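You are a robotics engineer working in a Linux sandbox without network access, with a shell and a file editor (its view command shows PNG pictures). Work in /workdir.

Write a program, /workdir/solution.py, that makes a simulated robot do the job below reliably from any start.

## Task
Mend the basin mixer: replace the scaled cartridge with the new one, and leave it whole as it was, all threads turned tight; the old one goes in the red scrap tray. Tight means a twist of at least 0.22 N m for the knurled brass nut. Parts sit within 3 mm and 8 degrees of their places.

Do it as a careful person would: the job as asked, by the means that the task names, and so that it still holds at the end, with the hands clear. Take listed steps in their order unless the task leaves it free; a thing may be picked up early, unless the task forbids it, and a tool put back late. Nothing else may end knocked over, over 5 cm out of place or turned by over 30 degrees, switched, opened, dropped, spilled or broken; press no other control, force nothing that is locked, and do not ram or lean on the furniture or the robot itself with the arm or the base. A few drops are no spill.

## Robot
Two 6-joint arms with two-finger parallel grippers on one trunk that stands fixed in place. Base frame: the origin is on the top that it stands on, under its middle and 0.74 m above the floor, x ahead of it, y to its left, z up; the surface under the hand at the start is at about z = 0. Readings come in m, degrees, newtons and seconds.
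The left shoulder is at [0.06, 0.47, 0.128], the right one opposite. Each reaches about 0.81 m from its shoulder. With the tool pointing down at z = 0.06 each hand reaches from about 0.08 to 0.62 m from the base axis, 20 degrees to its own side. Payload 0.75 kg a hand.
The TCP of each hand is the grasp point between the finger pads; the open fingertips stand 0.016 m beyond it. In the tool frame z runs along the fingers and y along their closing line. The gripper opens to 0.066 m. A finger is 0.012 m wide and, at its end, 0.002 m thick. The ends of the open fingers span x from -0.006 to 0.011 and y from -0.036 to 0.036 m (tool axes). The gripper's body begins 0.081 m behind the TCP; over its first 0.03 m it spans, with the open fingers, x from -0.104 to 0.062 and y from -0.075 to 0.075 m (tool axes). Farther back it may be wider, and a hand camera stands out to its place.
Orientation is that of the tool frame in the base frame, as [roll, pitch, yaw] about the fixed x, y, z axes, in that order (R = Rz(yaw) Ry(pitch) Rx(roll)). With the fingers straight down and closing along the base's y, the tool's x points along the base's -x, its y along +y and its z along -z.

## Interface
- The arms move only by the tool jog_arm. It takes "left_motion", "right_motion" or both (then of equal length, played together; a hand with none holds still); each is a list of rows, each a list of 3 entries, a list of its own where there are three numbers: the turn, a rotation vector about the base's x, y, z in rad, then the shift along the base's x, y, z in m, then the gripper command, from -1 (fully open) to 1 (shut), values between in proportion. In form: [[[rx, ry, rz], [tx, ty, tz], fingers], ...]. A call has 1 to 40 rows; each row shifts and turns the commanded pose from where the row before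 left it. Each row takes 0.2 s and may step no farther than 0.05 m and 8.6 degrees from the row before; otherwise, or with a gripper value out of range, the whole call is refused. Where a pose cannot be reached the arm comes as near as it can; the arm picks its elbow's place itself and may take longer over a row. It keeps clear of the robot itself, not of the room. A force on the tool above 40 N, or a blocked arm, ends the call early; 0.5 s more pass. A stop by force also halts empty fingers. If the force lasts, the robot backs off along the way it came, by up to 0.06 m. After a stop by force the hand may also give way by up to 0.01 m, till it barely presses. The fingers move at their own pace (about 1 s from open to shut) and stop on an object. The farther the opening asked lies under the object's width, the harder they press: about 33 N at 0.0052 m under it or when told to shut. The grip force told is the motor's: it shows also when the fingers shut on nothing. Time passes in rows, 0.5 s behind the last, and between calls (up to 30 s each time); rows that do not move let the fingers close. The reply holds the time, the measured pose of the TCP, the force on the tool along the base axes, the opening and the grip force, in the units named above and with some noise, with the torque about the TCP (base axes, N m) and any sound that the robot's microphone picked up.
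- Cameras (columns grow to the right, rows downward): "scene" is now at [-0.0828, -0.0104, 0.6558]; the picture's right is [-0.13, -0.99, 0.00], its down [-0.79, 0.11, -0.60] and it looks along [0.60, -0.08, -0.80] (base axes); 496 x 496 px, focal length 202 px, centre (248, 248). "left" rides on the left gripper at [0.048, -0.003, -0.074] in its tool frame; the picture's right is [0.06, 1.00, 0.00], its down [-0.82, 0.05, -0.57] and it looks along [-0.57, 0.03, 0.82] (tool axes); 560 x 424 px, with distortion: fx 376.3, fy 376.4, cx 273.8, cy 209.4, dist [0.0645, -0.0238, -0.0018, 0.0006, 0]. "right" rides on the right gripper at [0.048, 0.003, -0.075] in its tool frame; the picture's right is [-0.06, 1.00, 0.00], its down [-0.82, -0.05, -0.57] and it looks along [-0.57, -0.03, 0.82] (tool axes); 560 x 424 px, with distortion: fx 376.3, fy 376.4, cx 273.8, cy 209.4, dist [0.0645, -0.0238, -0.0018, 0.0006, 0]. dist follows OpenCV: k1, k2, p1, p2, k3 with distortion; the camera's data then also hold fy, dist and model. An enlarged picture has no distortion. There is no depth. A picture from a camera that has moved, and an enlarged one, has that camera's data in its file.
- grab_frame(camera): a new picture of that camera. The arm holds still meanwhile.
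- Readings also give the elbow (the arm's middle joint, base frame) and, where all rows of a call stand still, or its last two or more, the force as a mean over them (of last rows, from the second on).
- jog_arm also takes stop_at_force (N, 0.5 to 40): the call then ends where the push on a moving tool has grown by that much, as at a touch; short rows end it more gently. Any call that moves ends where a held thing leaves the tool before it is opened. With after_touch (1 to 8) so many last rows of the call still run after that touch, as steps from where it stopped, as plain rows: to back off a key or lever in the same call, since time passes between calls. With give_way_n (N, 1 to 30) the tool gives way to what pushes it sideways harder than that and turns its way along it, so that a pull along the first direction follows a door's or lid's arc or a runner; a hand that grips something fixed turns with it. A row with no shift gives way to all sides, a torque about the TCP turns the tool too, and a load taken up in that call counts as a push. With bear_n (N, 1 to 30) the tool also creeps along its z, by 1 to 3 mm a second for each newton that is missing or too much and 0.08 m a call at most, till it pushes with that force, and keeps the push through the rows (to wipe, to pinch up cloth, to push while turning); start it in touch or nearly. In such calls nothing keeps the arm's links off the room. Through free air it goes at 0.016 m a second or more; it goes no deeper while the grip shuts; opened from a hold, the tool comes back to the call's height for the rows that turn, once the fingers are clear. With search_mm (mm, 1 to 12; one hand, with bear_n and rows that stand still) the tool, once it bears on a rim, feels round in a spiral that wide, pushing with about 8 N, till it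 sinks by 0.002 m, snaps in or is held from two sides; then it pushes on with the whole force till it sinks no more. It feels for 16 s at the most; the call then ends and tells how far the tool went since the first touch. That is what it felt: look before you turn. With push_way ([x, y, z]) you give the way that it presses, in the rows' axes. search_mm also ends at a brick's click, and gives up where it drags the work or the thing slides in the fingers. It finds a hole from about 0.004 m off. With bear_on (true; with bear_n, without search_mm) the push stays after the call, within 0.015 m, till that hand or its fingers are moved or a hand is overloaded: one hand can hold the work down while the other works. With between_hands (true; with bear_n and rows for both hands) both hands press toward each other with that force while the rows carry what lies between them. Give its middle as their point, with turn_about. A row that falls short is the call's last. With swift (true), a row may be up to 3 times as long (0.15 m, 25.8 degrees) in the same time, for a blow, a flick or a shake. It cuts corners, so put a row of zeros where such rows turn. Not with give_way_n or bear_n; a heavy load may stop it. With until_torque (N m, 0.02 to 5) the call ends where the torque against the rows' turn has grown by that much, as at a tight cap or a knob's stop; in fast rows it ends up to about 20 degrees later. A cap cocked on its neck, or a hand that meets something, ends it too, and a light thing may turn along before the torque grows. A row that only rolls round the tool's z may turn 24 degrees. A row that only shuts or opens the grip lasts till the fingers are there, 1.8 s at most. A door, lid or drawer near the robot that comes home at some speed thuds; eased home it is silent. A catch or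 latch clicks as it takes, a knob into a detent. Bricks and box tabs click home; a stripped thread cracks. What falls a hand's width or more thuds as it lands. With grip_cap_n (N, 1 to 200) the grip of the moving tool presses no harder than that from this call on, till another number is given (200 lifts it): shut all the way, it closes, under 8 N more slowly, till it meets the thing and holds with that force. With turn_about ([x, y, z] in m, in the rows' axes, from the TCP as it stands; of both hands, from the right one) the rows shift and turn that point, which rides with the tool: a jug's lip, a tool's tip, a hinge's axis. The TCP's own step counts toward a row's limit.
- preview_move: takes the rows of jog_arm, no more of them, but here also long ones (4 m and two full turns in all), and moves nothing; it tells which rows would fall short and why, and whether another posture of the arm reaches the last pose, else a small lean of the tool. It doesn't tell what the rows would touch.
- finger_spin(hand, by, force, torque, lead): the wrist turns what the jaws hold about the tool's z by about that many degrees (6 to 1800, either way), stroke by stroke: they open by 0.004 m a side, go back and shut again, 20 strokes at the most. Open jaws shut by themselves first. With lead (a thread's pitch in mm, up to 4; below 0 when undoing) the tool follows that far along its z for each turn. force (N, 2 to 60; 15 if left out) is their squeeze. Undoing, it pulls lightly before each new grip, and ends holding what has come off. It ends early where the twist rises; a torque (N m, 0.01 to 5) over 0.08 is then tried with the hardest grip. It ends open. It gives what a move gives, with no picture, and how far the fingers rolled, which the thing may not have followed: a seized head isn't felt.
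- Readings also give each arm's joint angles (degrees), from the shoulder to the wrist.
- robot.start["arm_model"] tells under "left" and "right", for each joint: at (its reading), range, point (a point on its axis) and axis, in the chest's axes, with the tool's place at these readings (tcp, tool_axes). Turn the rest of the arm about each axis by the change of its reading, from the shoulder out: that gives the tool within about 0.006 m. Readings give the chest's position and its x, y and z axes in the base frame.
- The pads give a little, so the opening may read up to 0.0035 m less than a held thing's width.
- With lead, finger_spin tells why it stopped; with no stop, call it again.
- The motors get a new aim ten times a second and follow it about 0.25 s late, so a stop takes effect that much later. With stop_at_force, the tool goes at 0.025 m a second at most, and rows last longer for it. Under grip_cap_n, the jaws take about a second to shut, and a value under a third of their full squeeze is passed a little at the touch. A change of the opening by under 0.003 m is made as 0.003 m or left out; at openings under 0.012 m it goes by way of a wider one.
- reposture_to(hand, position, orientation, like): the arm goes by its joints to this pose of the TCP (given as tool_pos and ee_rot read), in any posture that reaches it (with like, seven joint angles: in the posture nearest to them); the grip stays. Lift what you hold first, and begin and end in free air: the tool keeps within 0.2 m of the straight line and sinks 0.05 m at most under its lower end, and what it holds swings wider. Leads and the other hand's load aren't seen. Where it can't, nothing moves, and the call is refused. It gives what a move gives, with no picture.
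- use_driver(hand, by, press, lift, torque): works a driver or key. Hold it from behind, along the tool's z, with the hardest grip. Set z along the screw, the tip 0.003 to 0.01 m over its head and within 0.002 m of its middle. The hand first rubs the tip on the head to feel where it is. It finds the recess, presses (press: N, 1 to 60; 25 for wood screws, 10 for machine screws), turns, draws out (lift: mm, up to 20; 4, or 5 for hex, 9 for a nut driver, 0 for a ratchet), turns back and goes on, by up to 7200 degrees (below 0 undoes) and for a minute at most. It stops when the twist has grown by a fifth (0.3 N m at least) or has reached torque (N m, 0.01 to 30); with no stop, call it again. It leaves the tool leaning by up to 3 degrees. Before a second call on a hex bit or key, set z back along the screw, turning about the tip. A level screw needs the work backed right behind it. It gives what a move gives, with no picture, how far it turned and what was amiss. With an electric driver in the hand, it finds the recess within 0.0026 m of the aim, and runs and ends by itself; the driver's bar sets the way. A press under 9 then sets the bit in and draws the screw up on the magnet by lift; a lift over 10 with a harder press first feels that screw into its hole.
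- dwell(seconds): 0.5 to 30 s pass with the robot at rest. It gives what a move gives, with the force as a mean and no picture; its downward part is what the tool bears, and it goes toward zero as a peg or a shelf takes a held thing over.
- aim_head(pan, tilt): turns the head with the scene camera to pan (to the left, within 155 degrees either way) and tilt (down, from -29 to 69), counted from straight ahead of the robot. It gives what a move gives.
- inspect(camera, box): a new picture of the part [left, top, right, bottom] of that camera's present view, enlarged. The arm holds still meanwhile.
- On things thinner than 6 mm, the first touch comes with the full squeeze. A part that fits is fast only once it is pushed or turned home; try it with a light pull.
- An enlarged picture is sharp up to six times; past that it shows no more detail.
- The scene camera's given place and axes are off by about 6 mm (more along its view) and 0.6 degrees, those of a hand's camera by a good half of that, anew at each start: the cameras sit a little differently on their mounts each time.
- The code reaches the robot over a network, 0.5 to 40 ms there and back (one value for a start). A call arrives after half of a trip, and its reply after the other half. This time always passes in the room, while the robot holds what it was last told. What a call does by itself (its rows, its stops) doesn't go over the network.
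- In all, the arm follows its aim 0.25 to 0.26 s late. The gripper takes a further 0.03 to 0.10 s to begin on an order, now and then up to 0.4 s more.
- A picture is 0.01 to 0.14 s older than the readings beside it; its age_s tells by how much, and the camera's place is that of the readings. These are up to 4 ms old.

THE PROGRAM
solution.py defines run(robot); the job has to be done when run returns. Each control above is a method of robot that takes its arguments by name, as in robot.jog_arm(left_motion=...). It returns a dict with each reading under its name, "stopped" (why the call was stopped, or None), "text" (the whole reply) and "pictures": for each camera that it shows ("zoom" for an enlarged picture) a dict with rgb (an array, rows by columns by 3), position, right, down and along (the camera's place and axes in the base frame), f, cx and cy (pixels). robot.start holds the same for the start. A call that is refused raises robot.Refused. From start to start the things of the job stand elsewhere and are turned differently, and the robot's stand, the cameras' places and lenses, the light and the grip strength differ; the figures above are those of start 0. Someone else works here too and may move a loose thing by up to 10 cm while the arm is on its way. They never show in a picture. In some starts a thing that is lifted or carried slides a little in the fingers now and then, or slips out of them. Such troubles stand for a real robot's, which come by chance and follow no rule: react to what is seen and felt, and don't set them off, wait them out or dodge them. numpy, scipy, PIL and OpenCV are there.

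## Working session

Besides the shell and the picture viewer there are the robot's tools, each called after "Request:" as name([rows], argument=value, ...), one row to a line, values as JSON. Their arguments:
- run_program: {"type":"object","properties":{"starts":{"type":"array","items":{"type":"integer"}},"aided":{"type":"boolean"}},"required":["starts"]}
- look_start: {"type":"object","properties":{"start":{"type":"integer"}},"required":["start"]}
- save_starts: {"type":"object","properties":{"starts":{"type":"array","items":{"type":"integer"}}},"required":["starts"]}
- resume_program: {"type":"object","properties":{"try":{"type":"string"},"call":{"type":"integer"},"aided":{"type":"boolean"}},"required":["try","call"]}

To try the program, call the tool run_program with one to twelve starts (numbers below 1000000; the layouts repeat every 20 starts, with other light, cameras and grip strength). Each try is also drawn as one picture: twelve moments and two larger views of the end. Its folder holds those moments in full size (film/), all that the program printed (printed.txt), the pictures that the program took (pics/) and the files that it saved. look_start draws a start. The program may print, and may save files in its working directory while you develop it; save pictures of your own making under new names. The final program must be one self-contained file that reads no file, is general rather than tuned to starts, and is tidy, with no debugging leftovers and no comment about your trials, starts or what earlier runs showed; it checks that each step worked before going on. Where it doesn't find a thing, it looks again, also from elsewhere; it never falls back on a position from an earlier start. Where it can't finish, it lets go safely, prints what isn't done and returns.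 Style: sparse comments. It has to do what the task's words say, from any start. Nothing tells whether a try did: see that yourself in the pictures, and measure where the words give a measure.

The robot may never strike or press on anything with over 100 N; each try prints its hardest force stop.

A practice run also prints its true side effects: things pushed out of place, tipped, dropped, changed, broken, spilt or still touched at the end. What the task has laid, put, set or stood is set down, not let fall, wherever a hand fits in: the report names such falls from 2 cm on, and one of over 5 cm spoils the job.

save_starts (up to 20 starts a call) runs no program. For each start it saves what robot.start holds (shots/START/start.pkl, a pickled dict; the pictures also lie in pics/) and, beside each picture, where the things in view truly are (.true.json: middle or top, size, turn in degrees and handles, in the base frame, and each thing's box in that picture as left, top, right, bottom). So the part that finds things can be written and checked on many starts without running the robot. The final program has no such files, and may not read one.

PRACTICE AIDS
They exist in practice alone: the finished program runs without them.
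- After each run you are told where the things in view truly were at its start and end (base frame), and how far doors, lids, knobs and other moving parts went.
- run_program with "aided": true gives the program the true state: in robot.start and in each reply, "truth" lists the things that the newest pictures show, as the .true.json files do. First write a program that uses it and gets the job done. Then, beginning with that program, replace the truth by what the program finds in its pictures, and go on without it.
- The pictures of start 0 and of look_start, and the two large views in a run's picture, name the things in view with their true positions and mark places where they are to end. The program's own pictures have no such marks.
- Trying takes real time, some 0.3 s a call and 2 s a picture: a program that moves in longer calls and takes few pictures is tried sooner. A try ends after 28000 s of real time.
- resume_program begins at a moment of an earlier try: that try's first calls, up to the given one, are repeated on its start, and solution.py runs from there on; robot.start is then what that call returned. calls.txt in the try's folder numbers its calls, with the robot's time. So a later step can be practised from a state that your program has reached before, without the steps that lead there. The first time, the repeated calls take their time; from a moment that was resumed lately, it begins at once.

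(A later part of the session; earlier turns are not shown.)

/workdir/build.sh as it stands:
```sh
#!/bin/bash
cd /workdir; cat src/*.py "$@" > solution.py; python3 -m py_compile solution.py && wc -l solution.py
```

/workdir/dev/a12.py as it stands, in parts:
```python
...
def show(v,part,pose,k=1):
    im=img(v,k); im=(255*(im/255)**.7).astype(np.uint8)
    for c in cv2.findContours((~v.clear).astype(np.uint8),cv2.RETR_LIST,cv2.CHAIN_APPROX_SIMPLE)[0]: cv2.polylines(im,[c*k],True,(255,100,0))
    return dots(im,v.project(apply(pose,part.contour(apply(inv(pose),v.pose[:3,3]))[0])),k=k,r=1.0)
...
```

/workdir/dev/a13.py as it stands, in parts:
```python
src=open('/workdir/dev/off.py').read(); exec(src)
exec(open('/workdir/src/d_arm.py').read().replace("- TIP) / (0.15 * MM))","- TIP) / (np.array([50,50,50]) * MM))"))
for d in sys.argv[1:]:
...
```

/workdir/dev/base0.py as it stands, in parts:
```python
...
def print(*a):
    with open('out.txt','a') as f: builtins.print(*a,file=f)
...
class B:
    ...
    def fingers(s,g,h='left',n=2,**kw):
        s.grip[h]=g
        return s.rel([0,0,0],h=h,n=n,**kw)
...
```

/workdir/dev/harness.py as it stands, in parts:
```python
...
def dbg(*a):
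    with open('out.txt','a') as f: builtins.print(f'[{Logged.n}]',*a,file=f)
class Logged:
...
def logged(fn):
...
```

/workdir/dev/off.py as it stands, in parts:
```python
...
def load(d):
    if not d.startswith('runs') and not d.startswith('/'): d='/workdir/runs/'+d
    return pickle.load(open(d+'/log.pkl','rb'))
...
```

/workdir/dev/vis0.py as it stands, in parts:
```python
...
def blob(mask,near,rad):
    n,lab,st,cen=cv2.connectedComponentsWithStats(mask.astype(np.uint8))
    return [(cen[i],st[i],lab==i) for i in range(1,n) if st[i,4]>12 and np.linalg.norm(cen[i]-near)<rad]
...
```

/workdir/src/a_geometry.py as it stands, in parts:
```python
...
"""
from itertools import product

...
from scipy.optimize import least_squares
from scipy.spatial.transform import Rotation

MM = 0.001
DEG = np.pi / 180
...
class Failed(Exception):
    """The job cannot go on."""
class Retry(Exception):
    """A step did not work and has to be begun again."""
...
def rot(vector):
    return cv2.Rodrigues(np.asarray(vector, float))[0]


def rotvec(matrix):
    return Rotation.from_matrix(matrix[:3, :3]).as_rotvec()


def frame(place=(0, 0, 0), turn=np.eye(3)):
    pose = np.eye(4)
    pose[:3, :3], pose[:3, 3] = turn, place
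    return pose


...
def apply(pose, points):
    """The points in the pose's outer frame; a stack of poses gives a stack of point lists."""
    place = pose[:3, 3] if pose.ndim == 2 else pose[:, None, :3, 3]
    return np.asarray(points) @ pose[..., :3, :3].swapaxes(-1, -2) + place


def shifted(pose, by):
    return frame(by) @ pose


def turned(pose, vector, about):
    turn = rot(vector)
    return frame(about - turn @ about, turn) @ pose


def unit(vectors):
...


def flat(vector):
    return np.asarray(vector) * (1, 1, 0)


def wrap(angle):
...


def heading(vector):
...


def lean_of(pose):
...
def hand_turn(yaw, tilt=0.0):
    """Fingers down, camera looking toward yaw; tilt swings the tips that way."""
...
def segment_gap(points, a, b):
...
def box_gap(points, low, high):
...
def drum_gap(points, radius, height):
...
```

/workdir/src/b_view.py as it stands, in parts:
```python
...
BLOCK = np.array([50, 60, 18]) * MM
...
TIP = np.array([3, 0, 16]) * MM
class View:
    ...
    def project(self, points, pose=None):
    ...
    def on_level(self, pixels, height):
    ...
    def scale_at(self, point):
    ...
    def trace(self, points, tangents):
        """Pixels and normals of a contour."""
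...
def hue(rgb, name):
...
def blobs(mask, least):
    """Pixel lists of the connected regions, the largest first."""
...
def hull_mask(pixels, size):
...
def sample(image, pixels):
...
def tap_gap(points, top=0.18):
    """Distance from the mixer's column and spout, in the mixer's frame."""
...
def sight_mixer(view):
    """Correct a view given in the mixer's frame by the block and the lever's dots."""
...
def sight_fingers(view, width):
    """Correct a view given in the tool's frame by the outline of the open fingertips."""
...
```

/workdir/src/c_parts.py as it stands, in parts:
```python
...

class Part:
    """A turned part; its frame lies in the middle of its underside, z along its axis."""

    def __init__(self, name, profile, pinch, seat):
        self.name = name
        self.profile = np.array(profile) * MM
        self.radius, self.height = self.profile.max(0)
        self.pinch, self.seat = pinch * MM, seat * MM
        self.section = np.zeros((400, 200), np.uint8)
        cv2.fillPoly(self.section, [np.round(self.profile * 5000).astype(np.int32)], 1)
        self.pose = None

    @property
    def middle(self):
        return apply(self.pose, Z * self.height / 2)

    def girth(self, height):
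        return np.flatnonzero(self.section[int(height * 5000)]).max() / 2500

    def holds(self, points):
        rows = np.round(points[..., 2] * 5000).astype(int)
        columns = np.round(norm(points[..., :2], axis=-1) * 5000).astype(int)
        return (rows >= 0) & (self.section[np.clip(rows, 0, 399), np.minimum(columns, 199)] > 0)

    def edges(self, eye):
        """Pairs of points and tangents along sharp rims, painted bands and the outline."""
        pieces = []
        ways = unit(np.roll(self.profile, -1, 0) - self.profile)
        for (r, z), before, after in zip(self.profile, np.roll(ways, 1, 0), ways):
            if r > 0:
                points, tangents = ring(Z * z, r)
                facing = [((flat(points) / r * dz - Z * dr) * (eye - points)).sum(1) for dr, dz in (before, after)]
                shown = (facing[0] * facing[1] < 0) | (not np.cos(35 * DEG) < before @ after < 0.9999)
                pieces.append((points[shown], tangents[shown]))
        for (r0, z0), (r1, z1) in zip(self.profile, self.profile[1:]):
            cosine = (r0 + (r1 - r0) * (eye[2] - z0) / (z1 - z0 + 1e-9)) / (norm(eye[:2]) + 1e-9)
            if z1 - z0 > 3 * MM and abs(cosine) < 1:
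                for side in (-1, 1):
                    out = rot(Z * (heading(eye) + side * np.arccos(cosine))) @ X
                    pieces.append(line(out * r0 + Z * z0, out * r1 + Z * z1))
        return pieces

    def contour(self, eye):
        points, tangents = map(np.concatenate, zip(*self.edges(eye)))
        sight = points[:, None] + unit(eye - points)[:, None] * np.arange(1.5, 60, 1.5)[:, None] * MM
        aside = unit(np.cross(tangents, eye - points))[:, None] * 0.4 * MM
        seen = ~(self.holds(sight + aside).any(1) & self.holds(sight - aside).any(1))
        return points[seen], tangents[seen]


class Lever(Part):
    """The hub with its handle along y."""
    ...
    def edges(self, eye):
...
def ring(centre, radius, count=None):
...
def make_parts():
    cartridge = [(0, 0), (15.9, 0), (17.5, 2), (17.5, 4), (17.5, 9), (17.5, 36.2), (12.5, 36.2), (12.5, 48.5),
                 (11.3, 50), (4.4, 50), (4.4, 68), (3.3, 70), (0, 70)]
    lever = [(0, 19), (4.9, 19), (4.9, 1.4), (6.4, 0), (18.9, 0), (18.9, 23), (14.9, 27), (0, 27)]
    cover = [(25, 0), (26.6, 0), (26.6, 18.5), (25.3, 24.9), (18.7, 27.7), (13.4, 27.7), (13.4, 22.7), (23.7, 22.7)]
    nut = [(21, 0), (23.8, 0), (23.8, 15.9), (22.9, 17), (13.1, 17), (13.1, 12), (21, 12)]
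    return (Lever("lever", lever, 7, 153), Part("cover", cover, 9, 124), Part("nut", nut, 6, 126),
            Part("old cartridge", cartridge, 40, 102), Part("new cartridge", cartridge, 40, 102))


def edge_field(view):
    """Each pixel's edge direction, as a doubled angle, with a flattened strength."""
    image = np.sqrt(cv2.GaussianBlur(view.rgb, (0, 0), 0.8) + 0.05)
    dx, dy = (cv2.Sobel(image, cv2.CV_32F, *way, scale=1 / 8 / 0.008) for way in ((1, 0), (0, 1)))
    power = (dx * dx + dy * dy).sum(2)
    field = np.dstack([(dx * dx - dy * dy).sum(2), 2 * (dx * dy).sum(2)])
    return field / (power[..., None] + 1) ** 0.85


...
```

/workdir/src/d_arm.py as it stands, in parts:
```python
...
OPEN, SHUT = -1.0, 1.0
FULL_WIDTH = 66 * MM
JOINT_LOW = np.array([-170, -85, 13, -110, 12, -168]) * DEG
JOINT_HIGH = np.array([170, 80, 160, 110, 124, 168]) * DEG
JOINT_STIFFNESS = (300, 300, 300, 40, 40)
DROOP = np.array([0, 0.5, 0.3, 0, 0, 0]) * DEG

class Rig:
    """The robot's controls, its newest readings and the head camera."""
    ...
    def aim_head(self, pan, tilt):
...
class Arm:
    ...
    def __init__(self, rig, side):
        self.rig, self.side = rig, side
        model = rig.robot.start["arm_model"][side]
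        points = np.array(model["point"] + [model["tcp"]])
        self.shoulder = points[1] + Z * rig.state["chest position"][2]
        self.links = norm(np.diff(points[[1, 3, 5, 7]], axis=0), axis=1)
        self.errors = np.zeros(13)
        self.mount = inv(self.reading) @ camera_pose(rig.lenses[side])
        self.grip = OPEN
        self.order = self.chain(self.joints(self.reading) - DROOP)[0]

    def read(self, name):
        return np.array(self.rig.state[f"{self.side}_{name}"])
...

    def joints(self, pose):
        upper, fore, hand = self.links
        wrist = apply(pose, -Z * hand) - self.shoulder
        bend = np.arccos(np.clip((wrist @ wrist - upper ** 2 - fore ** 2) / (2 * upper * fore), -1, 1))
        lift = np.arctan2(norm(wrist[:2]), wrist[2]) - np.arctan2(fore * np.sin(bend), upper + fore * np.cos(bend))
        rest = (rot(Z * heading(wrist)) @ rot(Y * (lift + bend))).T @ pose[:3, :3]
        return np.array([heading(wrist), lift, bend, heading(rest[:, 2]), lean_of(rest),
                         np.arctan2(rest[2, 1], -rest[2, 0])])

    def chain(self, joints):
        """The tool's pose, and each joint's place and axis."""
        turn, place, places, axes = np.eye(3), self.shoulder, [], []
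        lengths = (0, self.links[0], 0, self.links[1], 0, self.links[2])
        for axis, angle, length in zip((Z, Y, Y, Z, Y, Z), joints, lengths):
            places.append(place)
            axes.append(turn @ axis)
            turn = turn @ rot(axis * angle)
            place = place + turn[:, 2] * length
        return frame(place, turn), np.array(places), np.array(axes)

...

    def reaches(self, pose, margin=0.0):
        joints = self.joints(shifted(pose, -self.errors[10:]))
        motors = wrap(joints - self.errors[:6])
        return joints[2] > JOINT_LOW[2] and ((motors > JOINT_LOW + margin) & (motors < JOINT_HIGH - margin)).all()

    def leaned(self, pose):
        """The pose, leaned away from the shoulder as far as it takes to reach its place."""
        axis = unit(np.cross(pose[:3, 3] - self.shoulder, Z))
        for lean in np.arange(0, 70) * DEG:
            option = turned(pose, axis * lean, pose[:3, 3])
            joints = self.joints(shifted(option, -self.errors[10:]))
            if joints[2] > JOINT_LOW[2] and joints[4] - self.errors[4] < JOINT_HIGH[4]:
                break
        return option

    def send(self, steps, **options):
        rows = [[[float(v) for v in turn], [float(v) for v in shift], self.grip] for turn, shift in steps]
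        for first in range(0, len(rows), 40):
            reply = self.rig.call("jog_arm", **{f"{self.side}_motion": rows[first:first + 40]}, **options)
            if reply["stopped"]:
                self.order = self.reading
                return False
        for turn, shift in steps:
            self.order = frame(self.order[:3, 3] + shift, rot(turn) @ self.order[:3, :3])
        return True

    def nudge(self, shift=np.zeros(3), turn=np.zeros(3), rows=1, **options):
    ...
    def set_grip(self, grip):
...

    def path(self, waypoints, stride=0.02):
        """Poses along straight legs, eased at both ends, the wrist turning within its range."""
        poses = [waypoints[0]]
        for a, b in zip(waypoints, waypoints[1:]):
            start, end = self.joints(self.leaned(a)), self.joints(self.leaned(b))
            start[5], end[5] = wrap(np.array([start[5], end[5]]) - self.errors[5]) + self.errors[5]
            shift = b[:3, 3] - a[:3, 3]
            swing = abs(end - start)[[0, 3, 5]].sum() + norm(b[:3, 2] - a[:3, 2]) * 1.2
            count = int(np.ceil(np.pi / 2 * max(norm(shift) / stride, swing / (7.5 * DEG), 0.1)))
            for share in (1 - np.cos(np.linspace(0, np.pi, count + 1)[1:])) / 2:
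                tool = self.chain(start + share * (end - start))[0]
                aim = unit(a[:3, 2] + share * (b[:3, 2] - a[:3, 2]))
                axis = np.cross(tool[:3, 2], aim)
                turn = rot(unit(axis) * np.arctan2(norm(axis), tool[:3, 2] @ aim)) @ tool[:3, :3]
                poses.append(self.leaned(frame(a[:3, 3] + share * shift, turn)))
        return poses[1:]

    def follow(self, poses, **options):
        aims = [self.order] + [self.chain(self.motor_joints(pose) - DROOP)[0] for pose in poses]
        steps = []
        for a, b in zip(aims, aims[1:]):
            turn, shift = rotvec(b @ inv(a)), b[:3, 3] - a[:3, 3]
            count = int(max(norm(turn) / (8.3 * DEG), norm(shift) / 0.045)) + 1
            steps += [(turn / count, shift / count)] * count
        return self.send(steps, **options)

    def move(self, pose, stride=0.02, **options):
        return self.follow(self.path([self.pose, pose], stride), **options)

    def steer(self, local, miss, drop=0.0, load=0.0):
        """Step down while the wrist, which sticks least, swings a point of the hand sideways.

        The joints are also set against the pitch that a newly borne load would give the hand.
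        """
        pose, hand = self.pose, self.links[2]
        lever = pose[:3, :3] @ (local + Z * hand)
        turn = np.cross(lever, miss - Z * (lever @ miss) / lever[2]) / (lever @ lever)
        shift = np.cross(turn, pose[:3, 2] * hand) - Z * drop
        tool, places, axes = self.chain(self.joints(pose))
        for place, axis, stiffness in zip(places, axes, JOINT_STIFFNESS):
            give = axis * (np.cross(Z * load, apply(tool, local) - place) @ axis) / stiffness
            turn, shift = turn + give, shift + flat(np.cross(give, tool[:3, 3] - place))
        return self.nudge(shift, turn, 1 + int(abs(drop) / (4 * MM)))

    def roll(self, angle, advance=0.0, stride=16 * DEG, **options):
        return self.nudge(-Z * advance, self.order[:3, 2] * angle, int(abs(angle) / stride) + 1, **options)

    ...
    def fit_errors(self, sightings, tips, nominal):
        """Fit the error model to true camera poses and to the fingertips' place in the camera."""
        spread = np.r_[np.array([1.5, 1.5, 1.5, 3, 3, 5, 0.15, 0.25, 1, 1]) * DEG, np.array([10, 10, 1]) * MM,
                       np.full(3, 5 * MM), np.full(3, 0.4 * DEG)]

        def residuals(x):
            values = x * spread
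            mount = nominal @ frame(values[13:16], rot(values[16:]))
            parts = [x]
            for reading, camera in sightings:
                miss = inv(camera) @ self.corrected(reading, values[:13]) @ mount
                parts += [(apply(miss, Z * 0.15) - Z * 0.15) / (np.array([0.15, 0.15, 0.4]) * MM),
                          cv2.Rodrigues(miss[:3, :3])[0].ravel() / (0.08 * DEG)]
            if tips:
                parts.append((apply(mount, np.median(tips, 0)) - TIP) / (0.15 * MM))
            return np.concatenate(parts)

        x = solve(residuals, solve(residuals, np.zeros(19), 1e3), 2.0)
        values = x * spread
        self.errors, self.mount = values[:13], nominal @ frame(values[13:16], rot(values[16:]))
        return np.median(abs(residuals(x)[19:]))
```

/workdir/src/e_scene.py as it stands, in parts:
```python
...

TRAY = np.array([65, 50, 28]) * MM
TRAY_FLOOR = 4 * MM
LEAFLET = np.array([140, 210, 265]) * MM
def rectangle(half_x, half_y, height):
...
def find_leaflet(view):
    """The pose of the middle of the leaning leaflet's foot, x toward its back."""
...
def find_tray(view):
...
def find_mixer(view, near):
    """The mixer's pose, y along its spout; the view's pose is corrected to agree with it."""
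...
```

View /tmp/m.png

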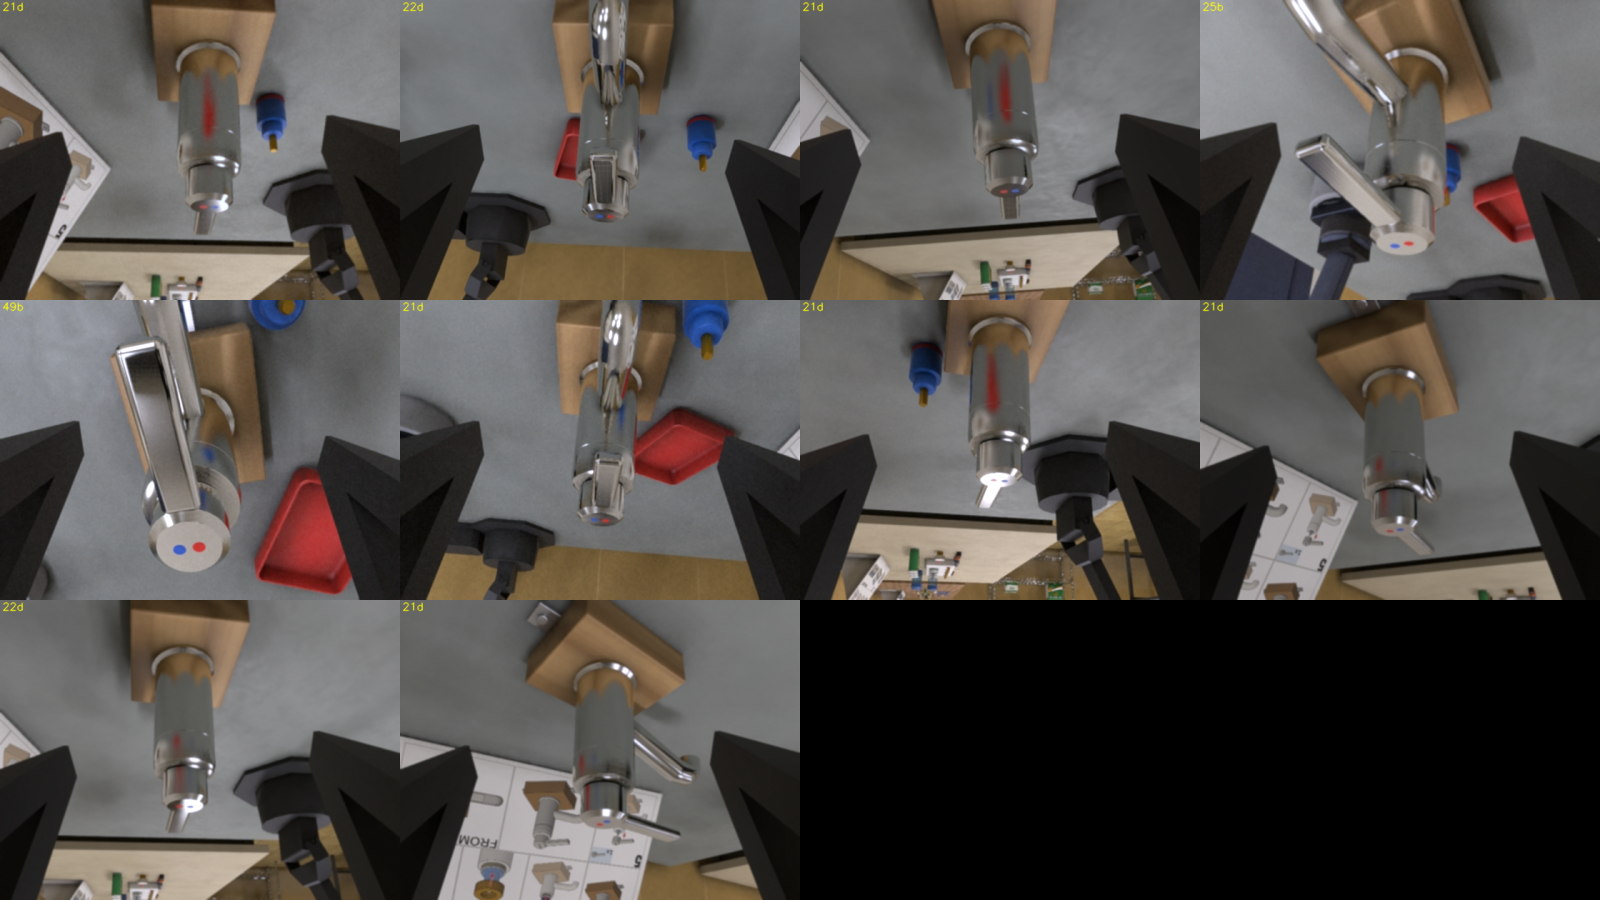

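```bash
cd /workdir && python3 - <<'E'
p='src/c_parts.py'; s=open(p).read()
i=s.index('class Part:'); j=s.index('    def edges(self, eye):')
s=s[:i]+'''PAD = np.array([2.5, 0, 12]) * MM
SPINS = np.arange(0, 360, 15) * DEG
PITCHES = np.arange(-180, 180, 5) * DEG
CELL = 0.2 * MM


class Part:
    """A turned part; its frame lies in the middle of its underside, z along its axis.

    It is gripped at pinch from above and at waist otherwise. In the mixer it sits at the height
    seat, and it begins to engage catch above that.
    """

    round = True

    def __init__(self, name, colour, profile, pinch, waist, seat, catch):
        self.name, self.colour = name, colour
        self.profile = np.array(profile) * MM
        self.pinch, self.seat, self.catch = pinch * MM, seat * MM, catch * MM
        self.radius, self.height = self.profile.max(0)
        self.centre = Z * waist * MM
        self.hull = np.concatenate([ring(Z * z, r, 12)[0] for r, z in self.profile[1:-1]])
        self.hull = self.hull[ConvexHull(self.hull).vertices]
        corners = np.round(self.profile / CELL + (0, 150)).astype(np.int32)
        self.distances = ndimage.distance_transform_edt(cv2.fillPoly(np.ones((650, 300), np.uint8), [corners], 0), CELL)
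        self.grasps = np.array([frame(Z * self.pinch if abs(pitch) < 12 * DEG else self.centre, hand_turn(spin, pitch))
                                for spin, pitch in product(SPINS, PITCHES)]) @ frame(-PAD)
        self.pose = None

    @property
    def middle(self):
        return apply(self.pose, self.centre)

    def gap(self, points):
        cells = np.stack([points[..., 2] / CELL + 150, norm(points[..., :2], axis=-1) / CELL], -1).round()
        inside = np.clip(cells, 0, (649, 299)).astype(int)
        return self.distances[inside[..., 0], inside[..., 1]] + norm(cells - inside, axis=-1) * CELL

    def girth(self, height):
        return 2 * (self.radius - Part.gap(self, np.array([self.radius, 0, height])))

    def attitudes(self, leans=(0, 90, 180, 270)):
        """The turns in which it can rest."""
        return [rot(Z * yaw * DEG) @ rot(Y * lean * DEG) for lean in leans
                for yaw in range(0, 360, 360 if self.round and lean % 180 == 0 else 45)]

    def resting(self, turn, ground):
        return frame(ground - flat(turn @ self.centre) - Z * (self.hull @ turn[2]).min(), turn)

'''+s[j:]
s=s.replace("seen = ~(self.holds(sight + aside).any(1) & self.holds(sight - aside).any(1))","seen = (self.gap(sight + aside) > 0).all(1) | (self.gap(sight - aside) > 0).all(1)")
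s=s.replace('''
    def holds(self, points):
        return super().holds(points) | (box_gap(points, self.LOW, self.HIGH) < 0)
''','''    round = False

    def __init__(self, *arguments):
        super().__init__(*arguments)
        handle = np.array(list(product(*zip(self.LOW, self.HIGH))))
        self.hull = np.r_[self.hull, handle, handle * (1, 0.6, 1)]
        self.centre = np.array([0, 20, 15]) * MM

    def gap(self, points):
        return np.minimum(super().gap(points), box_gap(points, self.LOW, self.HIGH))
''')
i=s.index('    return (Lever("lever"'); j=s.index('def edge_field')
s=s[:i]+'''    return (Lever("lever", None, lever, 8.5, 12, 153, 19),
            Part("cover", None, cover, 8.5, 9.5, 124, 19),
            Part("nut", "warm", nut, 7.5, 8.5, 126, 14),
            Part("old cartridge", "warm", cartridge, 43, 22, 102, 32),
            Part("new cartridge", "blue", cartridge, 43, 22, 102, 32))


'''+s[j:]
open(p,'w').write(s)

p='src/a_geometry.py'; s=open(p).read()
s=s.replace("from scipy.spatial.transform","from scipy.spatial import ConvexHull\nfrom scipy.spatial.transform")
open(p,'w').write(s)

p='src/d_arm.py'; s=open(p).read()
i=s.index('    def joints(self, pose):'); j=s.index('    def chain(')
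s=s[:i]+'''    def joints(self, pose):
        """The joint angles for a pose, or for a stack of poses."""
        upper, fore, hand = self.links
        wrist = pose[..., :3, 3] - pose[..., :3, 2] * hand - self.shoulder
        bend = np.arccos(np.clip(((wrist ** 2).sum(-1) - upper ** 2 - fore ** 2) / (2 * upper * fore), -1, 1))
        lift = np.arccos(unit(wrist)[..., 2]) - np.arctan2(fore * np.sin(bend), upper + fore * np.cos(bend))
        forearm = Rotation.from_euler("ZY", np.stack([heading(wrist), lift + bend], -1))
        rest = forearm.inv().as_matrix() @ pose[..., :3, :3]
        return np.stack([heading(wrist), lift, bend, heading(rest[..., 2]), lean_of(rest),
                         np.arctan2(rest[..., 2, 1], -rest[..., 2, 0])], -1)

'''+s[j:]
i=s.index('    def reaches('); j=s.index('    def leaned(')
s=s[:i]+'''    def reaches(self, pose, margin=0.0):
        joints = wrap(self.joints(shifted(pose, -self.errors[10:])) - self.errors[:6] * (1, 1, 0, 1, 1, 1))
        return ((joints > JOINT_LOW + margin) & (joints < JOINT_HIGH - margin)).all(-1)

'''+s[j:]
i=s.index('    def steer('); j=s.index('    def roll(')
s=s[:i]+'''    def steer(self, local, miss, step=np.zeros(3)):
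        """Make a step while the wrist, which sticks least, swings a point of the hand sideways by miss."""
        turn, hand = self.pose[:3, :3], Z * self.links[2]
        lever = turn @ (local + hand)
        swing = np.cross(lever, miss) / (lever @ lever)
        return self.nudge(step + np.cross(swing, turn @ hand), swing, 1 + int(max(norm(step), norm(miss)) / (4.5 * MM)))

'''+s[j:]
s=s.replace("JOINT_STIFFNESS = (300, 300, 300, 40, 40)\n","")
s=s.replace('''    @property
    def push(self):
        return float(self.read("wrist_force")[2])
''','''    @property
    def force(self):
        return self.read("wrist_force")

    @property
    def twist(self):
        return float(self.read("wrist_torque")[2])
''')
s=s.replace('''        self.order = self.chain(self.joints(self.reading) - DROOP)[0]

''','''        self.order, self.order_known = self.hanging(), True

    def hanging(self):
        """The pose that the motors were told, if the arm hangs free."""
        return self.chain(self.joints(self.reading) - DROOP)[0]

''')
s=s.replace("                self.order = self.reading\n","                self.order, self.order_known = self.hanging(), False\n")
s=s.replace('''        return self.send(steps, **options)

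    def move(self, pose, stride=0.02, **options):
        return self.follow(self.path([self.pose, pose], stride), **options)
''','''        arrived = self.send(steps)
        if arrived and not self.order_known:
            self.order, self.order_known = self.hanging(), True
        return arrived
''')
s=s.replace(", **options)",")")
s=s.replace("def path(self, waypoints, stride=0.02)","def path(self, waypoints, stride=0.03)")
open(p,'w').write(s)
E
cat >> src/e_scene.py <<'E'

class Scene:
    """Where the things are, and how much room they leave."""

    def __init__(self, rig):
        self.rig = rig
        self.parts = make_parts()
        self.mixer = self.tray = self.leaflet = self.first_view = None
        self.shoulders = []

    def overview(self):
        view = self.rig.look(self.rig.head[:3, 3] + self.rig.head[:3, 2], 1.7)
        if self.leaflet is not None:
            face = (rectangle(0.5, 1, 0) + X / 2) @ [LEAFLET * (1, 0, 1), LEAFLET * Y, Z]
            view.clear &= ~hull_mask(view.project(apply(self.leaflet, face)), view.size)
        return view

    def survey(self):
        for pan, tilt in ((0, 60), (20, 55), (-20, 55), (55, 55), (-55, 55)):
            self.rig.aim_head(pan, tilt)
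            view = self.overview()
            blocks = [(view.on_level(blob.mean(0), 0.01), len(blob)) for blob in blobs(hue(view.rgb, "warm"), 150)]
            for near, area in sorted(blocks, key=lambda block: norm(block[0] - X * 0.3)):
                if 0.005 < area / view.scale_at(near) ** 2 < 0.02:
                    close = self.rig.look(near + Z * 0.07, 0.26)
                    self.mixer = find_mixer(close, near)
                    if self.mixer is not None:
                        self.rig.head = view.pose = close.pose
                        self.first_view, self.leaflet, self.tray = view, find_leaflet(view), find_tray(view)
                        return
        raise Failed("the mixer was not found")

    def seat(self, part):
        return shifted(self.mixer, Z * part.seat)

    def on_mixer(self, pose):
        return norm((pose - self.mixer)[:2, 3]) < 0.03 and pose[2, 3] > 0.09

    def in_tray(self, point, margin=0.0):
        return self.tray is not None and (abs(apply(inv(self.tray), point))[:2] < TRAY[:2] - margin).all()

    def gap(self, points, but=None):
        """Distance from the table and everything on it."""
        local = apply(inv(self.mixer), points)
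        gaps = [points[..., 2], box_gap(local, -BLOCK, BLOCK * (1, 1, 2)), tap_gap(local, BODY_TOP),
                drum_gap(local, *COLLAR), segment_gap(points, (0, 0, 0), (-0.05, 0, 0.7)) - 0.04]
        gaps += [norm(points - flat(shoulder), axis=-1) - 0.12 for shoulder in self.shoulders]
        gaps += [part.gap(apply(inv(part.pose), points)) for part in self.parts
                 if part.pose is not None and part is not but]
        if self.tray is not None:
            local = apply(inv(self.tray), points)
            wall = abs(box_gap(local[..., :2], -TRAY[:2], TRAY[:2]) + 2 * MM)
            gaps += [box_gap(np.stack([wall, local[..., 2]], -1), -1, (3 * MM, TRAY[2])),
                     box_gap(local, -TRAY, (*TRAY[:2], TRAY_FLOOR))]
        if self.leaflet is not None:
            local = apply(inv(self.leaflet), points)
            gaps.append(np.maximum(box_gap(local, -LEAFLET * (0.1, 1, 1), LEAFLET * (1.4, 1, 1)),
                                   local @ unit(np.cross(LEAFLET, Y)) - 5 * MM))
        return np.min(gaps, 0)

    def free_spots(self, part, room):
        """Places on the bare table with this much room around them."""
        spots = np.array(list(product(np.arange(0.1, 0.6, 0.03), np.arange(-0.51, 0.52, 0.03), [0])))
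        around = spots[:, None] + np.r_[ring(0, room, 12)[0], ring(0, room / 2, 6)[0]]
        view = self.first_view
        table = hue(sample(view.rgb, view.project(around)), "grey").all(1)
        free = [(self.gap(around + Z * height, part) > 0.015).all(1) for height in (0.02, 0.07)]
        return spots[table & free[0] & free[1]]

    def identify(self, view, part, guesses, spread, tilt):
        """The best fit near any of the guessed poses, and its quality."""
        fits = [(None, 0.0)]
        for guess in guesses:
            spin = Z * (0 if part.round and abs(guess[2, 2]) > 0.9 else min(spread[0] / 0.05, 20 * DEG))
            pose, quality = track(view, part, guess, np.diag(spread), (X * tilt, Y * tilt, spin))
            patch = view.rgb[hull_mask(view.project(apply(pose, part.hull)), view.size) & view.clear]
            if part.colour is None or hue(patch, part.colour).sum() > 0.15 * len(patch):
                fits.append((pose, quality))
        return max(fits, key=lambda fit: fit[1])

    def grounds(self, view, pixel):
        """The places on the table, tray or block where a thing seen at this pixel may rest."""
        low, high = (view.on_level(pixel, level + 0.02) - Z * 0.02 for level in (0, 2 * BLOCK[2]))
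        places = [low + Z * TRAY_FLOOR * self.in_tray(low)]
        return places + [high] * int(box_gap(apply(inv(self.mixer), flat(high)), -BLOCK, BLOCK) < 0.01)

    def suspects(self, part):
        """Places where the head camera sees something that it does not know of."""
        view = self.overview()
        odd = (abs(view.rgb - self.first_view.rgb).max(2) > 0.2) | (hue(view.rgb, "blue") & view.clear)
        for other in self.parts:
            if other.pose is not None:
                odd &= ~ndimage.binary_dilation(hull_mask(view.project(apply(other.pose, other.hull)), view.size), None, 2)
        places = [place for blob in blobs(ndimage.binary_closing(odd, None, 2), 15)[:12]
                  for place in self.grounds(view, blob.mean(0))]
        return [place for place in places if min(norm(place - shoulder) for shoulder in self.shoulders) < 0.8]

    def hidden_places(self):
        """Places that the mixer hides from the head camera."""
        view = self.first_view
        hiding = apply(self.mixer, [(0, 0, 0.09), (0, 0, 0.13), (0, 0, 0.17), (0, 0.06, 0.09), (0, 0.11, 0.09)])
        return [place for pixel in view.project(hiding) for place in self.grounds(view, pixel)]

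E
sed -i 's/^TRAY = np.array/BODY_TOP = 124 * MM\nCOLLAR = 21 * MM, 134 * MM\nTRAY = np.array/' src/e_scene.py
cat > src/f_hand.py <<'E'

# ---------------------------------------------------------------- handling

SEEN = 0.55
CLEARANCE = 20 * MM
STIFFNESS = 1300
PITCH = 1.5 * MM
STROKE = 300 * DEG


def hand_shape(width):
    """Points on the fingers and the gripper's body, each with the room that it needs."""
    rows = [(3 + across * (5 + 0.25 * back), side * (width / MM / 2 + outer * (2 + 0.35 * back)), 16 - back, 1 + 0.08 * back)
            for back, across, side, outer in product((0, 7, 15, 27, 42, 60, 80), (-1, 1), (-1, 1), (0, 1))]
    rows += [(x, y, -81, 5) for x, y in product(np.linspace(-104, 62, 6), np.linspace(-75, 75, 5))]
    rows += [(x, y, -115, 8) for x, y in product((-104, -20, 75), (-75, 0, 75))]
    rows += [(0, 0, -150, 60), (0, 0, -200, 50)]
    rows = np.array(rows) * MM
    return rows[:, :3], rows[:, 3]


class Hand(Arm):
    """An arm that finds its way among the things and handles the parts."""

    def __init__(self, scene, side):
        super().__init__(scene.rig, side)
        self.scene = scene
        self.load = self.hold = self.held_width = None
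        self.free_force = np.zeros(3)
        self.home = frame(flat(self.shoulder) + (0.22, 0, 0.3), hand_turn(0))
        scene.shoulders.append(self.shoulder)

    def spare(self, poses, width, but=None):
        """For each pose, the room to spare around each point of the hand, forearm and load."""
        points, needs = hand_shape(width)
        if self.load:
            points, needs = np.r_[points, apply(self.hold, self.load.hull)], np.r_[needs, np.zeros(len(self.load.hull))]
        joints = self.joints(poses)
        elbows = self.shoulder + Rotation.from_euler("ZY", joints[:, :2]).apply(Z * self.links[0])
        forearm = np.linspace(elbows, apply(poses, [-Z * self.links[2]])[:, 0], 7, axis=1)
        points = np.concatenate([apply(poses, points), forearm], 1)
        return self.scene.gap(points, but or self.load) - np.r_[needs, np.full(7, 0.04)]

    def grasp_costs(self, part, pose):
        """How awkward each of the part's grasps is with the part at this pose."""
        hands = pose @ part.grasps
        costs = np.full(len(hands), np.inf)
        tilts = np.pi - lean_of(hands)
        fitted = self.scene.on_mixer(pose) and lean_of(pose) < 5 * DEG
        usable = np.flatnonzero((abs(hands[:, 2, 1]) < 0.22) & (tilts < (12 if fitted else 58) * DEG))
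        if not part.round:
            usable = usable[abs(part.grasps[usable, 1, 1]) < 0.3]
        for rise in (0, 0.03):
            usable = usable[self.reaches(shifted(hands, Z * rise), 3 * DEG)[usable]]
        if len(usable):
            spare = self.spare(hands[usable], min(2 * part.radius + 0.012, FULL_WIDTH), part)
            joints = self.joints(hands[usable]) / DEG
            costs[usable] = ((tilts[usable] / ((5 if fitted else 20) * DEG)) ** 2 + (joints[:, 3] / 50) ** 2
                             + (joints[:, 5] / 120) ** 4 + np.maximum(3 - joints[:, 2] / 12, 0) ** 2
                             + (np.maximum(1 - spare / 0.012, 0) ** 2).sum(1) + np.where(spare.min(1) < 0, np.inf, 0))
        return costs.reshape(len(SPINS), len(PITCHES))

    def plan(self, part, start, goals):
        """The best way to take the part to one of the goals, as cost, grasp and goal."""
        spun = wrap(SPINS - SPINS[:, None])
        taking = self.grasp_costs(part, start)[:, None] + abs(spun)[..., None] * (0.3 if part.round else 1e6)
        best = (1e3, None, None)
        for goal in goals if np.isfinite(taking).any() else ():
            costs = taking + self.grasp_costs(part, goal)
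            first, last, pitch = np.unravel_index(costs.argmin(), costs.shape)
            if costs.min() < best[0]:
                best = costs.min(), part.grasps[first * len(PITCHES) + pitch], goal @ frame(turn=rot(Z * spun[first, last]))
        return best

    def route(self, goal):
        """The shortest way of straight legs that keeps clear of the things."""
        ends = np.array([self.pose, self.leaned(goal)])
        width = self.width if self.load else FULL_WIDTH
        places, rooms = ends[:, :3, 3], self.spare(ends, width).min(1)
        legs = {}

        def leg(a, b):
            key = a.tobytes(), b.tobytes()
            if key not in legs:
                poses = np.array(self.path([a, b]))
                away = norm(poses[:, None, :3, 3] - places, axis=-1)
                lack = np.minimum((rooms + 0.3 * away).min(1), CLEARANCE) - self.spare(poses, width).min(1)
                legs[key] = poses, max(lack.max() - 2 * MM, 0) + (not self.reaches(poses, -5 * DEG).all())
            return legs[key]

        toward = unit(flat(places[1] - places[0]) + X * 1e-6) * 0.07
        sidesteps = [0 * toward] + [rot(Z * angle * DEG) @ toward for angle in range(0, 360, 60)]
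        options = []
        for level, out, back in product(np.arange(places[:, 2].min(), max(places[:, 2].max(), 0.3) + 0.04, 0.025),
                                        sidesteps, sidesteps):
            corners = places[[0, 0, 0, 1, 1, 1]] + [0 * out, out, out, back, back, 0 * back]
            corners[2:4, 2] = np.maximum(corners[2:4, 2], level)
            lengths = norm(np.diff(corners, axis=0), axis=1)
            options.append((lengths.sum() + 0.02 * (lengths > 0).sum(), corners))
        best, way, least = np.inf, None, np.inf
        for length, corners in sorted(options, key=lambda option: option[0]):
            stations = [frame(corner, ends[i // 3, :3, :3]) for i, corner in enumerate(corners)]
            pairs = [(a, b) for a, b in zip(stations, stations[1:]) if (a != b).any()]
            lack = 0
            for pair in pairs:
                if length + 30 * lack < best:
                    lack = max(lack, leg(*pair)[1])
            if length + 30 * lack < best:
                best, way, least = length + 30 * lack, pairs, lack
        if least > CLEARANCE:
            raise Retry("there is no free way")
        return [pose for pair in way for pose in leg(*pair)[0]]

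    def send(self, steps):
        arrived = super().send(steps)
        if self.load and (self.width < self.held_width - 4 * MM or "left the tool" in str(self.rig.state["stopped"])):
            self.load.pose, self.load = self.pose @ self.hold, None
            raise Retry("it slipped out of the fingers")
        if not arrived:
            raise Retry("the arm was stopped")
        return True

    def travel(self, goal):
        self.follow(self.route(goal))

    def park(self):
        if norm((self.pose - self.home)[:3]) > 0.2 or norm((self.pose - self.home)[:3, 3]) > 0.05:
            self.travel(self.home)

    def open_to(self, width):
        self.set_grip(1 - 2 * width / FULL_WIDTH)

    def calibrate(self, stations):
        """Look at the whole mixer from several sides, and fit the arm's errors to what is seen."""
        mixer, nominal, sightings, tips = self.scene.mixer, self.mount, [], []
        for yaw, back, height, tilt in stations:
            yaw = heading(mixer[:3, 3] - self.shoulder) + yaw * DEG
            pose = self.leaned(frame(mixer[:3, 3] + rot(Z * yaw) @ (-back, 0, height), hand_turn(yaw, tilt * DEG)))
            if not self.reaches(pose) or self.spare(pose[None], FULL_WIDTH).min() < CLEARANCE:
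                continue
            self.travel(pose)
            view = self.look(apply(self.pose, Z * 0.025), 0.09)
            view.pose = inv(mixer) @ view.pose
            if sight_mixer(view):
                sightings.append((self.reading, mixer @ view.pose))
            view.pose = nominal
            if sight_fingers(view, self.width):
                tips.append(apply(inv(view.pose), TIP))
            self.fit_errors(sightings, tips, nominal)
        return len(sightings) >= 3

    def settle(self, goal, local, way=-Z):
        """Correct the whole pose, then bring a point of the hand onto the line of the way."""
        goal, target = self.leaned(goal), apply(goal, local)
        shift, turn = (goal - self.pose)[:3, 3], rotvec(goal @ inv(self.pose))
        self.nudge(shift, turn, 2 + int(max(norm(shift) / 0.01, norm(turn) / (5 * DEG))))
        self.centre(local, target, way)

    def centre(self, local, target, way=-Z):
        for _ in range(6):
            miss = target - apply(self.pose, local)
            miss -= way * (miss @ way)
            if norm(miss) < 0.6 * MM:
                return
            self.steer(local, miss)

    def advance(self, local, target, way, step, limit):
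        """Step along the way to the target, unless resisted by limit newtons; gives the distance left."""
        for _ in range(60):
            miss = target - apply(self.pose, local)
            left, resistance = miss @ way, (self.free_force - self.force) @ way
            if left < 0.7 * MM or resistance > limit:
                break
            miss -= way * left
            gain = 0.7 * (norm(miss) > 0.4 * MM) if resistance < 6 else 0.4 * (norm(miss) > 1.2 * MM)
            self.steer(local, gain * miss, way * np.clip(left - 1 * MM, 1.2 * MM, step))
        return left

    def relax(self, way):
        """Go back until the hand no longer pushes along the way."""
        for _ in range(8):
            resistance = (self.free_force - self.force) @ way
            if resistance < 2:
                return
            self.nudge(-way * max(resistance / STIFFNESS * 0.9, 2 * MM), rows=2)

    def examine(self, part):
        """Measure a part that should be near its known pose."""
        view = self.look(apply(part.pose, Z * part.height / 2), 0.1)
        for spread, tilt in (((4 * MM, 4 * MM, 2 * MM), 1 * DEG), ((10 * MM, 10 * MM, 5 * MM), 8 * DEG)):
            pose, quality = self.scene.identify(view, part, [part.pose], spread, tilt)
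            if quality > SEEN:
                part.pose = pose
                return
        raise Retry("it is not where it was")

    def feel(self):
        """Measure how the load sits in the fingers."""
        view = self.look(apply(self.pose @ self.hold, Z * self.load.height / 2), 0.09)
        x, y, z = self.pose[:3, :3].T
        turns = y * 3 * DEG, x * 0.7 * DEG, z * (0 if self.load.round else 4 * DEG)
        pose, quality = track(view, self.load, self.pose @ self.hold, (x * 2 * MM, y * 0.4 * MM, z * 3 * MM), turns,
                              apply(self.pose, PAD))
        if quality > SEEN:
            self.hold = inv(self.pose) @ pose

    def reach_for(self, part, grasp):
        """Bring the open fingers around the part."""
        girth = part.girth(apply(grasp, PAD)[2])
        self.grip = float(max(1 - 2 * (girth + 0.016) / FULL_WIDTH, OPEN))
        stand_off = frame(-Z * (TIP[2] - apply(inv(grasp), part.hull)[:, 2].min() + 6 * MM))
        planned = part.pose @ grasp
        self.travel(planned @ stand_off @ frame(-Z * 0.012))
        self.examine(part)
        goal = part.pose @ grasp
        if norm((goal - planned)[:3, 3]) > 0.015 or norm(rotvec(goal @ inv(planned))) > 12 * DEG:
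            raise Retry("it has moved")
        way = goal[:3, 2]
        self.settle(goal @ stand_off, PAD, way)
        self.free_force = self.force
        if self.advance(PAD, apply(goal, PAD), way, 6 * MM, 9) > 3 * MM:
            raise Retry("the fingers met something")

    def close_on(self, part):
        self.set_grip(SHUT)
        self.hold = inv(self.pose) @ part.pose
        height = apply(inv(self.hold), PAD)[2]
        if not -4 * MM < self.width - part.girth(height) < 2 * MM:
            raise Retry("the fingers missed it")
        self.hold = shifted(self.hold, -Y * apply(self.hold, Z * height))
        self.load, self.held_width = part, self.width

    def clear_height(self):
        """How high the load's underside must be to pass over what is on the mixer."""
        tops = [apply(part.pose, part.hull)[:, 2].max() for part in self.scene.parts
                if part is not self.load and part.pose is not None and self.scene.on_mixer(part.pose)]
        return max(tops + [COLLAR[1]]) + 0.012

    def lift(self, limit=32):
        """Raise the load until it is free; tells whether it came."""
        local, start = self.hold[:3, 3], self.pose @ self.hold
        rise = max(self.clear_height() - start[2, 3], 0.012) if self.scene.on_mixer(start) else 0.012
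        return self.advance(local, start[:3, 3] + Z * rise, Z, 8 * MM, limit) < 6 * MM

    def release(self):
        """Let go of the load where it is, back off, and look how it rests."""
        part, self.load = self.load, None
        self.relax(-Z)
        part.pose = self.pose @ self.hold
        self.open_to(self.width + 0.016)
        self.back_off(TIP[2] - apply(self.hold, part.hull)[:, 2].min() + 0.015)
        self.examine(part)

    def back_off(self, distance):
        self.nudge(-self.pose[:3, 2] * distance, rows=int(distance / 0.008) + 1)

    def set_down(self, goal):
        self.feel()
        local = apply(self.hold, self.load.centre * Z)
        target = apply(goal, self.load.centre * Z)
        self.settle(shifted(goal, Z * 0.01) @ inv(self.hold), local)
        self.free_force = self.force
        if self.advance(local, target + Z * 4 * MM, -Z, 4 * MM, 10) > 8 * MM:
            raise Retry("something is in the way")
        self.advance(local, target - Z * 8 * MM, -Z, 2.5 * MM, 4.5)
        self.release()

    def insert(self, seat, push):
        """Lower the load onto the mixer, feeling around where it lands on a rim."""
        part = self.load
        self.settle(shifted(seat, Z * (self.clear_height() - part.seat - 4 * MM)) @ inv(self.hold), self.hold[:3, 3])
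        self.free_force = self.force
        hover = shifted(seat, Z * (part.catch + 8 * MM))
        self.advance(self.hold[:3, 3], hover[:3, 3], -Z, 8 * MM, 8)
        for offset in [0 * X, 0 * X, *ring(0, 2 * MM, 5)[0]]:
            self.feel()
            local, target = self.hold[:3, 3], seat[:3, 3] + offset
            if norm(rotvec(self.pose @ self.hold @ inv(seat))[:3 - part.round]) > 1.5 * DEG:
                self.settle(shifted(hover, -Z * 3 * MM) @ inv(self.hold), local)
            self.centre(local, target)
            if self.advance(local, target - Z * 3 * MM, -Z, 3 * MM, 6) > part.catch - 1 * MM:
                self.feel()
            if (self.pose @ self.hold - seat)[2, 3] < part.catch - 3 * MM:
                self.advance(self.hold[:3, 3], seat[:3, 3], -Z, 3 * MM, push)
                return self.release()
            self.advance(self.hold[:3, 3], hover[:3, 3], Z, 6 * MM, 30)
        raise Retry("it would not go on")

    def press(self, part):
        """Push a part home with the shut fingertips."""
        self.set_grip(SHUT)
        top = apply(self.scene.seat(part), Z * part.height)
        self.centre(TIP, apply(part.pose, Z * part.height))
        self.advance(TIP, top - Z * 2 * MM, -Z, 4 * MM, 27)
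        self.relax(-Z)
        self.back_off(0.025)
        self.set_grip(OPEN)
        part.pose = shifted(part.pose, Z * (part.seat - part.pose[2, 3]))
        self.examine(part)

    def regrip(self, nut, sense):
        """Take the nut on its thread anew, with a whole stroke ahead in this sense."""
        self.load = None
        self.open_to(2 * nut.radius + 0.011)
        self.roll(-sense * STROKE / 2 - self.joints(self.reading)[5], stride=23 * DEG)
        target = self.scene.seat(nut)[:3, 3] + Z * 11 * MM
        way = Z * np.sign(target - apply(self.pose, PAD))
        if (target - apply(self.pose, PAD)) @ way > 1.5 * MM:
            self.advance(PAD * Z, target, way, 3 * MM, 9)
        self.centre(PAD * Z, target)
        self.close_on(nut)

    def unscrew(self, nut, angle):
        """Undo the nut by at least this angle, and on until it lifts off."""
        for _ in range(10):
            if angle <= 0:
                if self.lift(12):
                    return
                self.relax(Z)
            self.regrip(nut, -1)
            rise = PITCH * STROKE / (2 * np.pi)
            self.roll(-STROKE, -rise)
            nut.pose = turned(shifted(nut.pose, Z * rise), Z * STROKE, nut.middle)
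            self.hold = inv(self.pose) @ nut.pose
            angle -= STROKE
        raise Retry("it does not come off")

    def tighten(self, nut, free_angle):
        """Screw the nut down, in smaller turns toward the end; gives the twist that it took."""
        done, most = 0.0, 0.0
        idle = []
        for _ in range(8):
            self.regrip(nut, 1)
            self.load = None
            bearing = 0.0
            while self.joints(self.order)[5] < STROKE / 2 - DEG and most < 0.42 and bearing < 30 * DEG:
                twist = self.twist - np.median(idle or self.twist)
                most = max(most, twist)
                step = (2.5 if twist > 0.12 else 60 if done < free_angle - 200 * DEG else 10) * DEG
                step = min(step, STROKE / 2 - self.joints(self.order)[5])
                bearing = bearing + step if twist > 0.12 else 0.0
                if most < 0.42:
                    self.roll(step, PITCH * step / (2 * np.pi))
                    done += step
                    idle += [self.twist] * (not bearing)
            if most >= 0.42 or bearing >= 30 * DEG:
                break
        self.roll(self.joints(self.reading)[5] - self.joints(self.order)[5])
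        self.open_to(2 * nut.radius + 0.014)
        self.back_off(0.03)
        self.roll(-self.joints(self.reading)[5], stride=23 * DEG)
        nut.pose = self.scene.seat(nut)
        self.examine(nut)
        return most

    def let_go(self):
        """Get the hand empty and clear, setting down whatever it holds."""
        if self.load:
            self.free_force = self.force
            self.advance(PAD, flat(apply(self.pose, PAD)), -Z, 5 * MM, 8)
            self.load.pose, self.load = self.pose @ self.hold, None
        self.relax(-Z)
        self.set_grip(OPEN)
        if self.spare(self.pose[None], FULL_WIDTH).min() < CLEARANCE:
            self.back_off(0.035)

E
cat > src/g_job.py <<'E'

# ---------------------------------------------------------------- job

NEAR_STATIONS = [(0, 0.12, 0.27, 8), (-45, 0.06, 0.23, 0), (-100, 0.06, 0.23, 0), (-140, 0.06, 0.23, 0),
                 (0, 0.06, 0.23, 0), (45, 0.06, 0.225, 0), (90, 0.06, 0.225, 0), (30, 0.06, 0.28, -5)]
FAR_STATIONS = [(0, 0.34, 0.41, 26), (0, 0.2, 0.34, 18), (-25, 0.2, 0.31, 22), (0, 0.12, 0.28, 15),
                (25, 0.2, 0.31, 22), (15, 0.27, 0.35, 25)]
THREAD = 1100 * DEG
TIGHT = 0.28


class Job:
    def __init__(self, robot):
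        self.rig = Rig(robot)
        self.scene = Scene(self.rig)
        self.hands = [Hand(self.scene, side) for side in ("left", "right")]
        self.hand = self.fitter = self.hands[0]
        self.lever, self.cover, self.nut, self.old, self.new = self.scene.parts
        self.wound, self.twist = THREAD, 0.0

    def steps(self):
        yield "find the mixer", self.prepare
        for part in (self.lever, self.cover, self.nut):
            yield f"take off the {part.name}", partial(self.repeat, self.lay_aside, self.is_off, part)
        yield "put the old cartridge in the tray", partial(self.repeat, self.scrap, self.is_scrapped, self.old)
        for part in (self.new, self.nut, self.cover, self.lever):
            yield f"fit the {part.name}", partial(self.repeat, self.fit, self.is_fitted, part)
        yield "check the tray and clear the hands", self.finish

    def prepare(self):
        for hand in self.hands:
            hand.follow(hand.path([hand.pose, shifted(hand.pose, Z * 0.02), hand.home]))
        self.scene.survey()
        for part in (self.lever, self.cover, self.nut, self.old):
            part.pose = self.scene.seat(part)
        self.hands.sort(key=lambda hand: -norm(hand.shoulder - self.scene.mixer[:3, 3]))
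        self.fitter = self.hands[1]
        for hand, stations in zip(self.hands, (FAR_STATIONS, NEAR_STATIONS)):
            if not self.use(hand).calibrate(stations):
                raise Failed("a hand's camera did not make out the mixer")
        self.find(self.new)

    def finish(self):
        self.hand.park()

    def use(self, hand):
        if hand is not self.hand:
            self.hand.park()
        self.hand = hand
        return hand

    def is_off(self, part):
        return not self.scene.on_mixer(part.pose)

    def is_scrapped(self, part):
        return self.scene.in_tray(part.middle, 0.012) and part.middle[2] < 0.032

    def is_engaged(self, part):
        miss = inv(self.scene.seat(part)) @ part.pose
        return (norm(miss[:2, 3]) < 2.5 * MM and miss[2, 3] < part.catch - 2 * MM and lean_of(miss) < 5 * DEG
                and (part.round or norm(rotvec(miss)) < 5 * DEG))

    def is_fitted(self, part):
        return (self.is_engaged(part) and part.pose[2, 3] < part.seat + 1.5 * MM
                and (part is not self.nut or self.twist > TIGHT))

    def repeat(self, step, is_done, part):
        """Work at a step until its result is seen, finding the part anew after each mishap."""
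        lost = False
        for _ in range(14):
            try:
                if lost:
                    self.hand.let_go()
                    self.find(part)
                    lost = False
                if is_done(part):
                    return
                step(part)
            except Retry as trouble:
                print(f"The {part.name}: {trouble}; trying again.")
                lost = True
        raise Failed(f"too many mishaps with the {part.name}")

    def find(self, part):
        """Look for a part with the head camera, then from close by with a hand's."""
        scene = self.scene
        last = scene.mixer[:3, 3] if part.pose is None else flat(part.middle)
        part.pose = None
        self.hand.park()
        places = sorted(scene.suspects(part), key=lambda place: norm(place - last))
        for look, extra in ((self.rig.look, []), (self.peer, scene.hidden_places())):
            for place in places + extra:
                view = look(place + Z * 0.02, 0.16)
                guesses = [part.resting(turn, place) for turn in part.attitudes()]
                pose, quality = scene.identify(view, part, guesses, (0.012, 0.012, 1 * MM), 3 * DEG)
                if quality > SEEN:
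                    part.pose = pose
                    return
        raise Failed(f"the {part.name} was not found")

    def peer(self, point, span):
        """Look at a point from above with the nearer hand's camera."""
        hand = self.use(min(self.hands, key=lambda hand: norm(hand.shoulder - point)))
        yaw = heading(point - hand.shoulder)
        hand.travel(frame(flat(point) + rot(Z * yaw) @ (-0.08, 0, 0.24), hand_turn(yaw)))
        return hand.look(point, span)

    def lay_aside(self, part):
        mixer, shoulder = self.scene.mixer[:3, 3], flat(self.fitter.shoulder)
        anchor = mixer + unit(shoulder - mixer) * 0.13
        spots = [spot for spot in self.scene.free_spots(part, 0.06 if part.round else 0.08) if norm(spot - shoulder) > 0.22]
        spots.sort(key=lambda spot: norm(spot - anchor))
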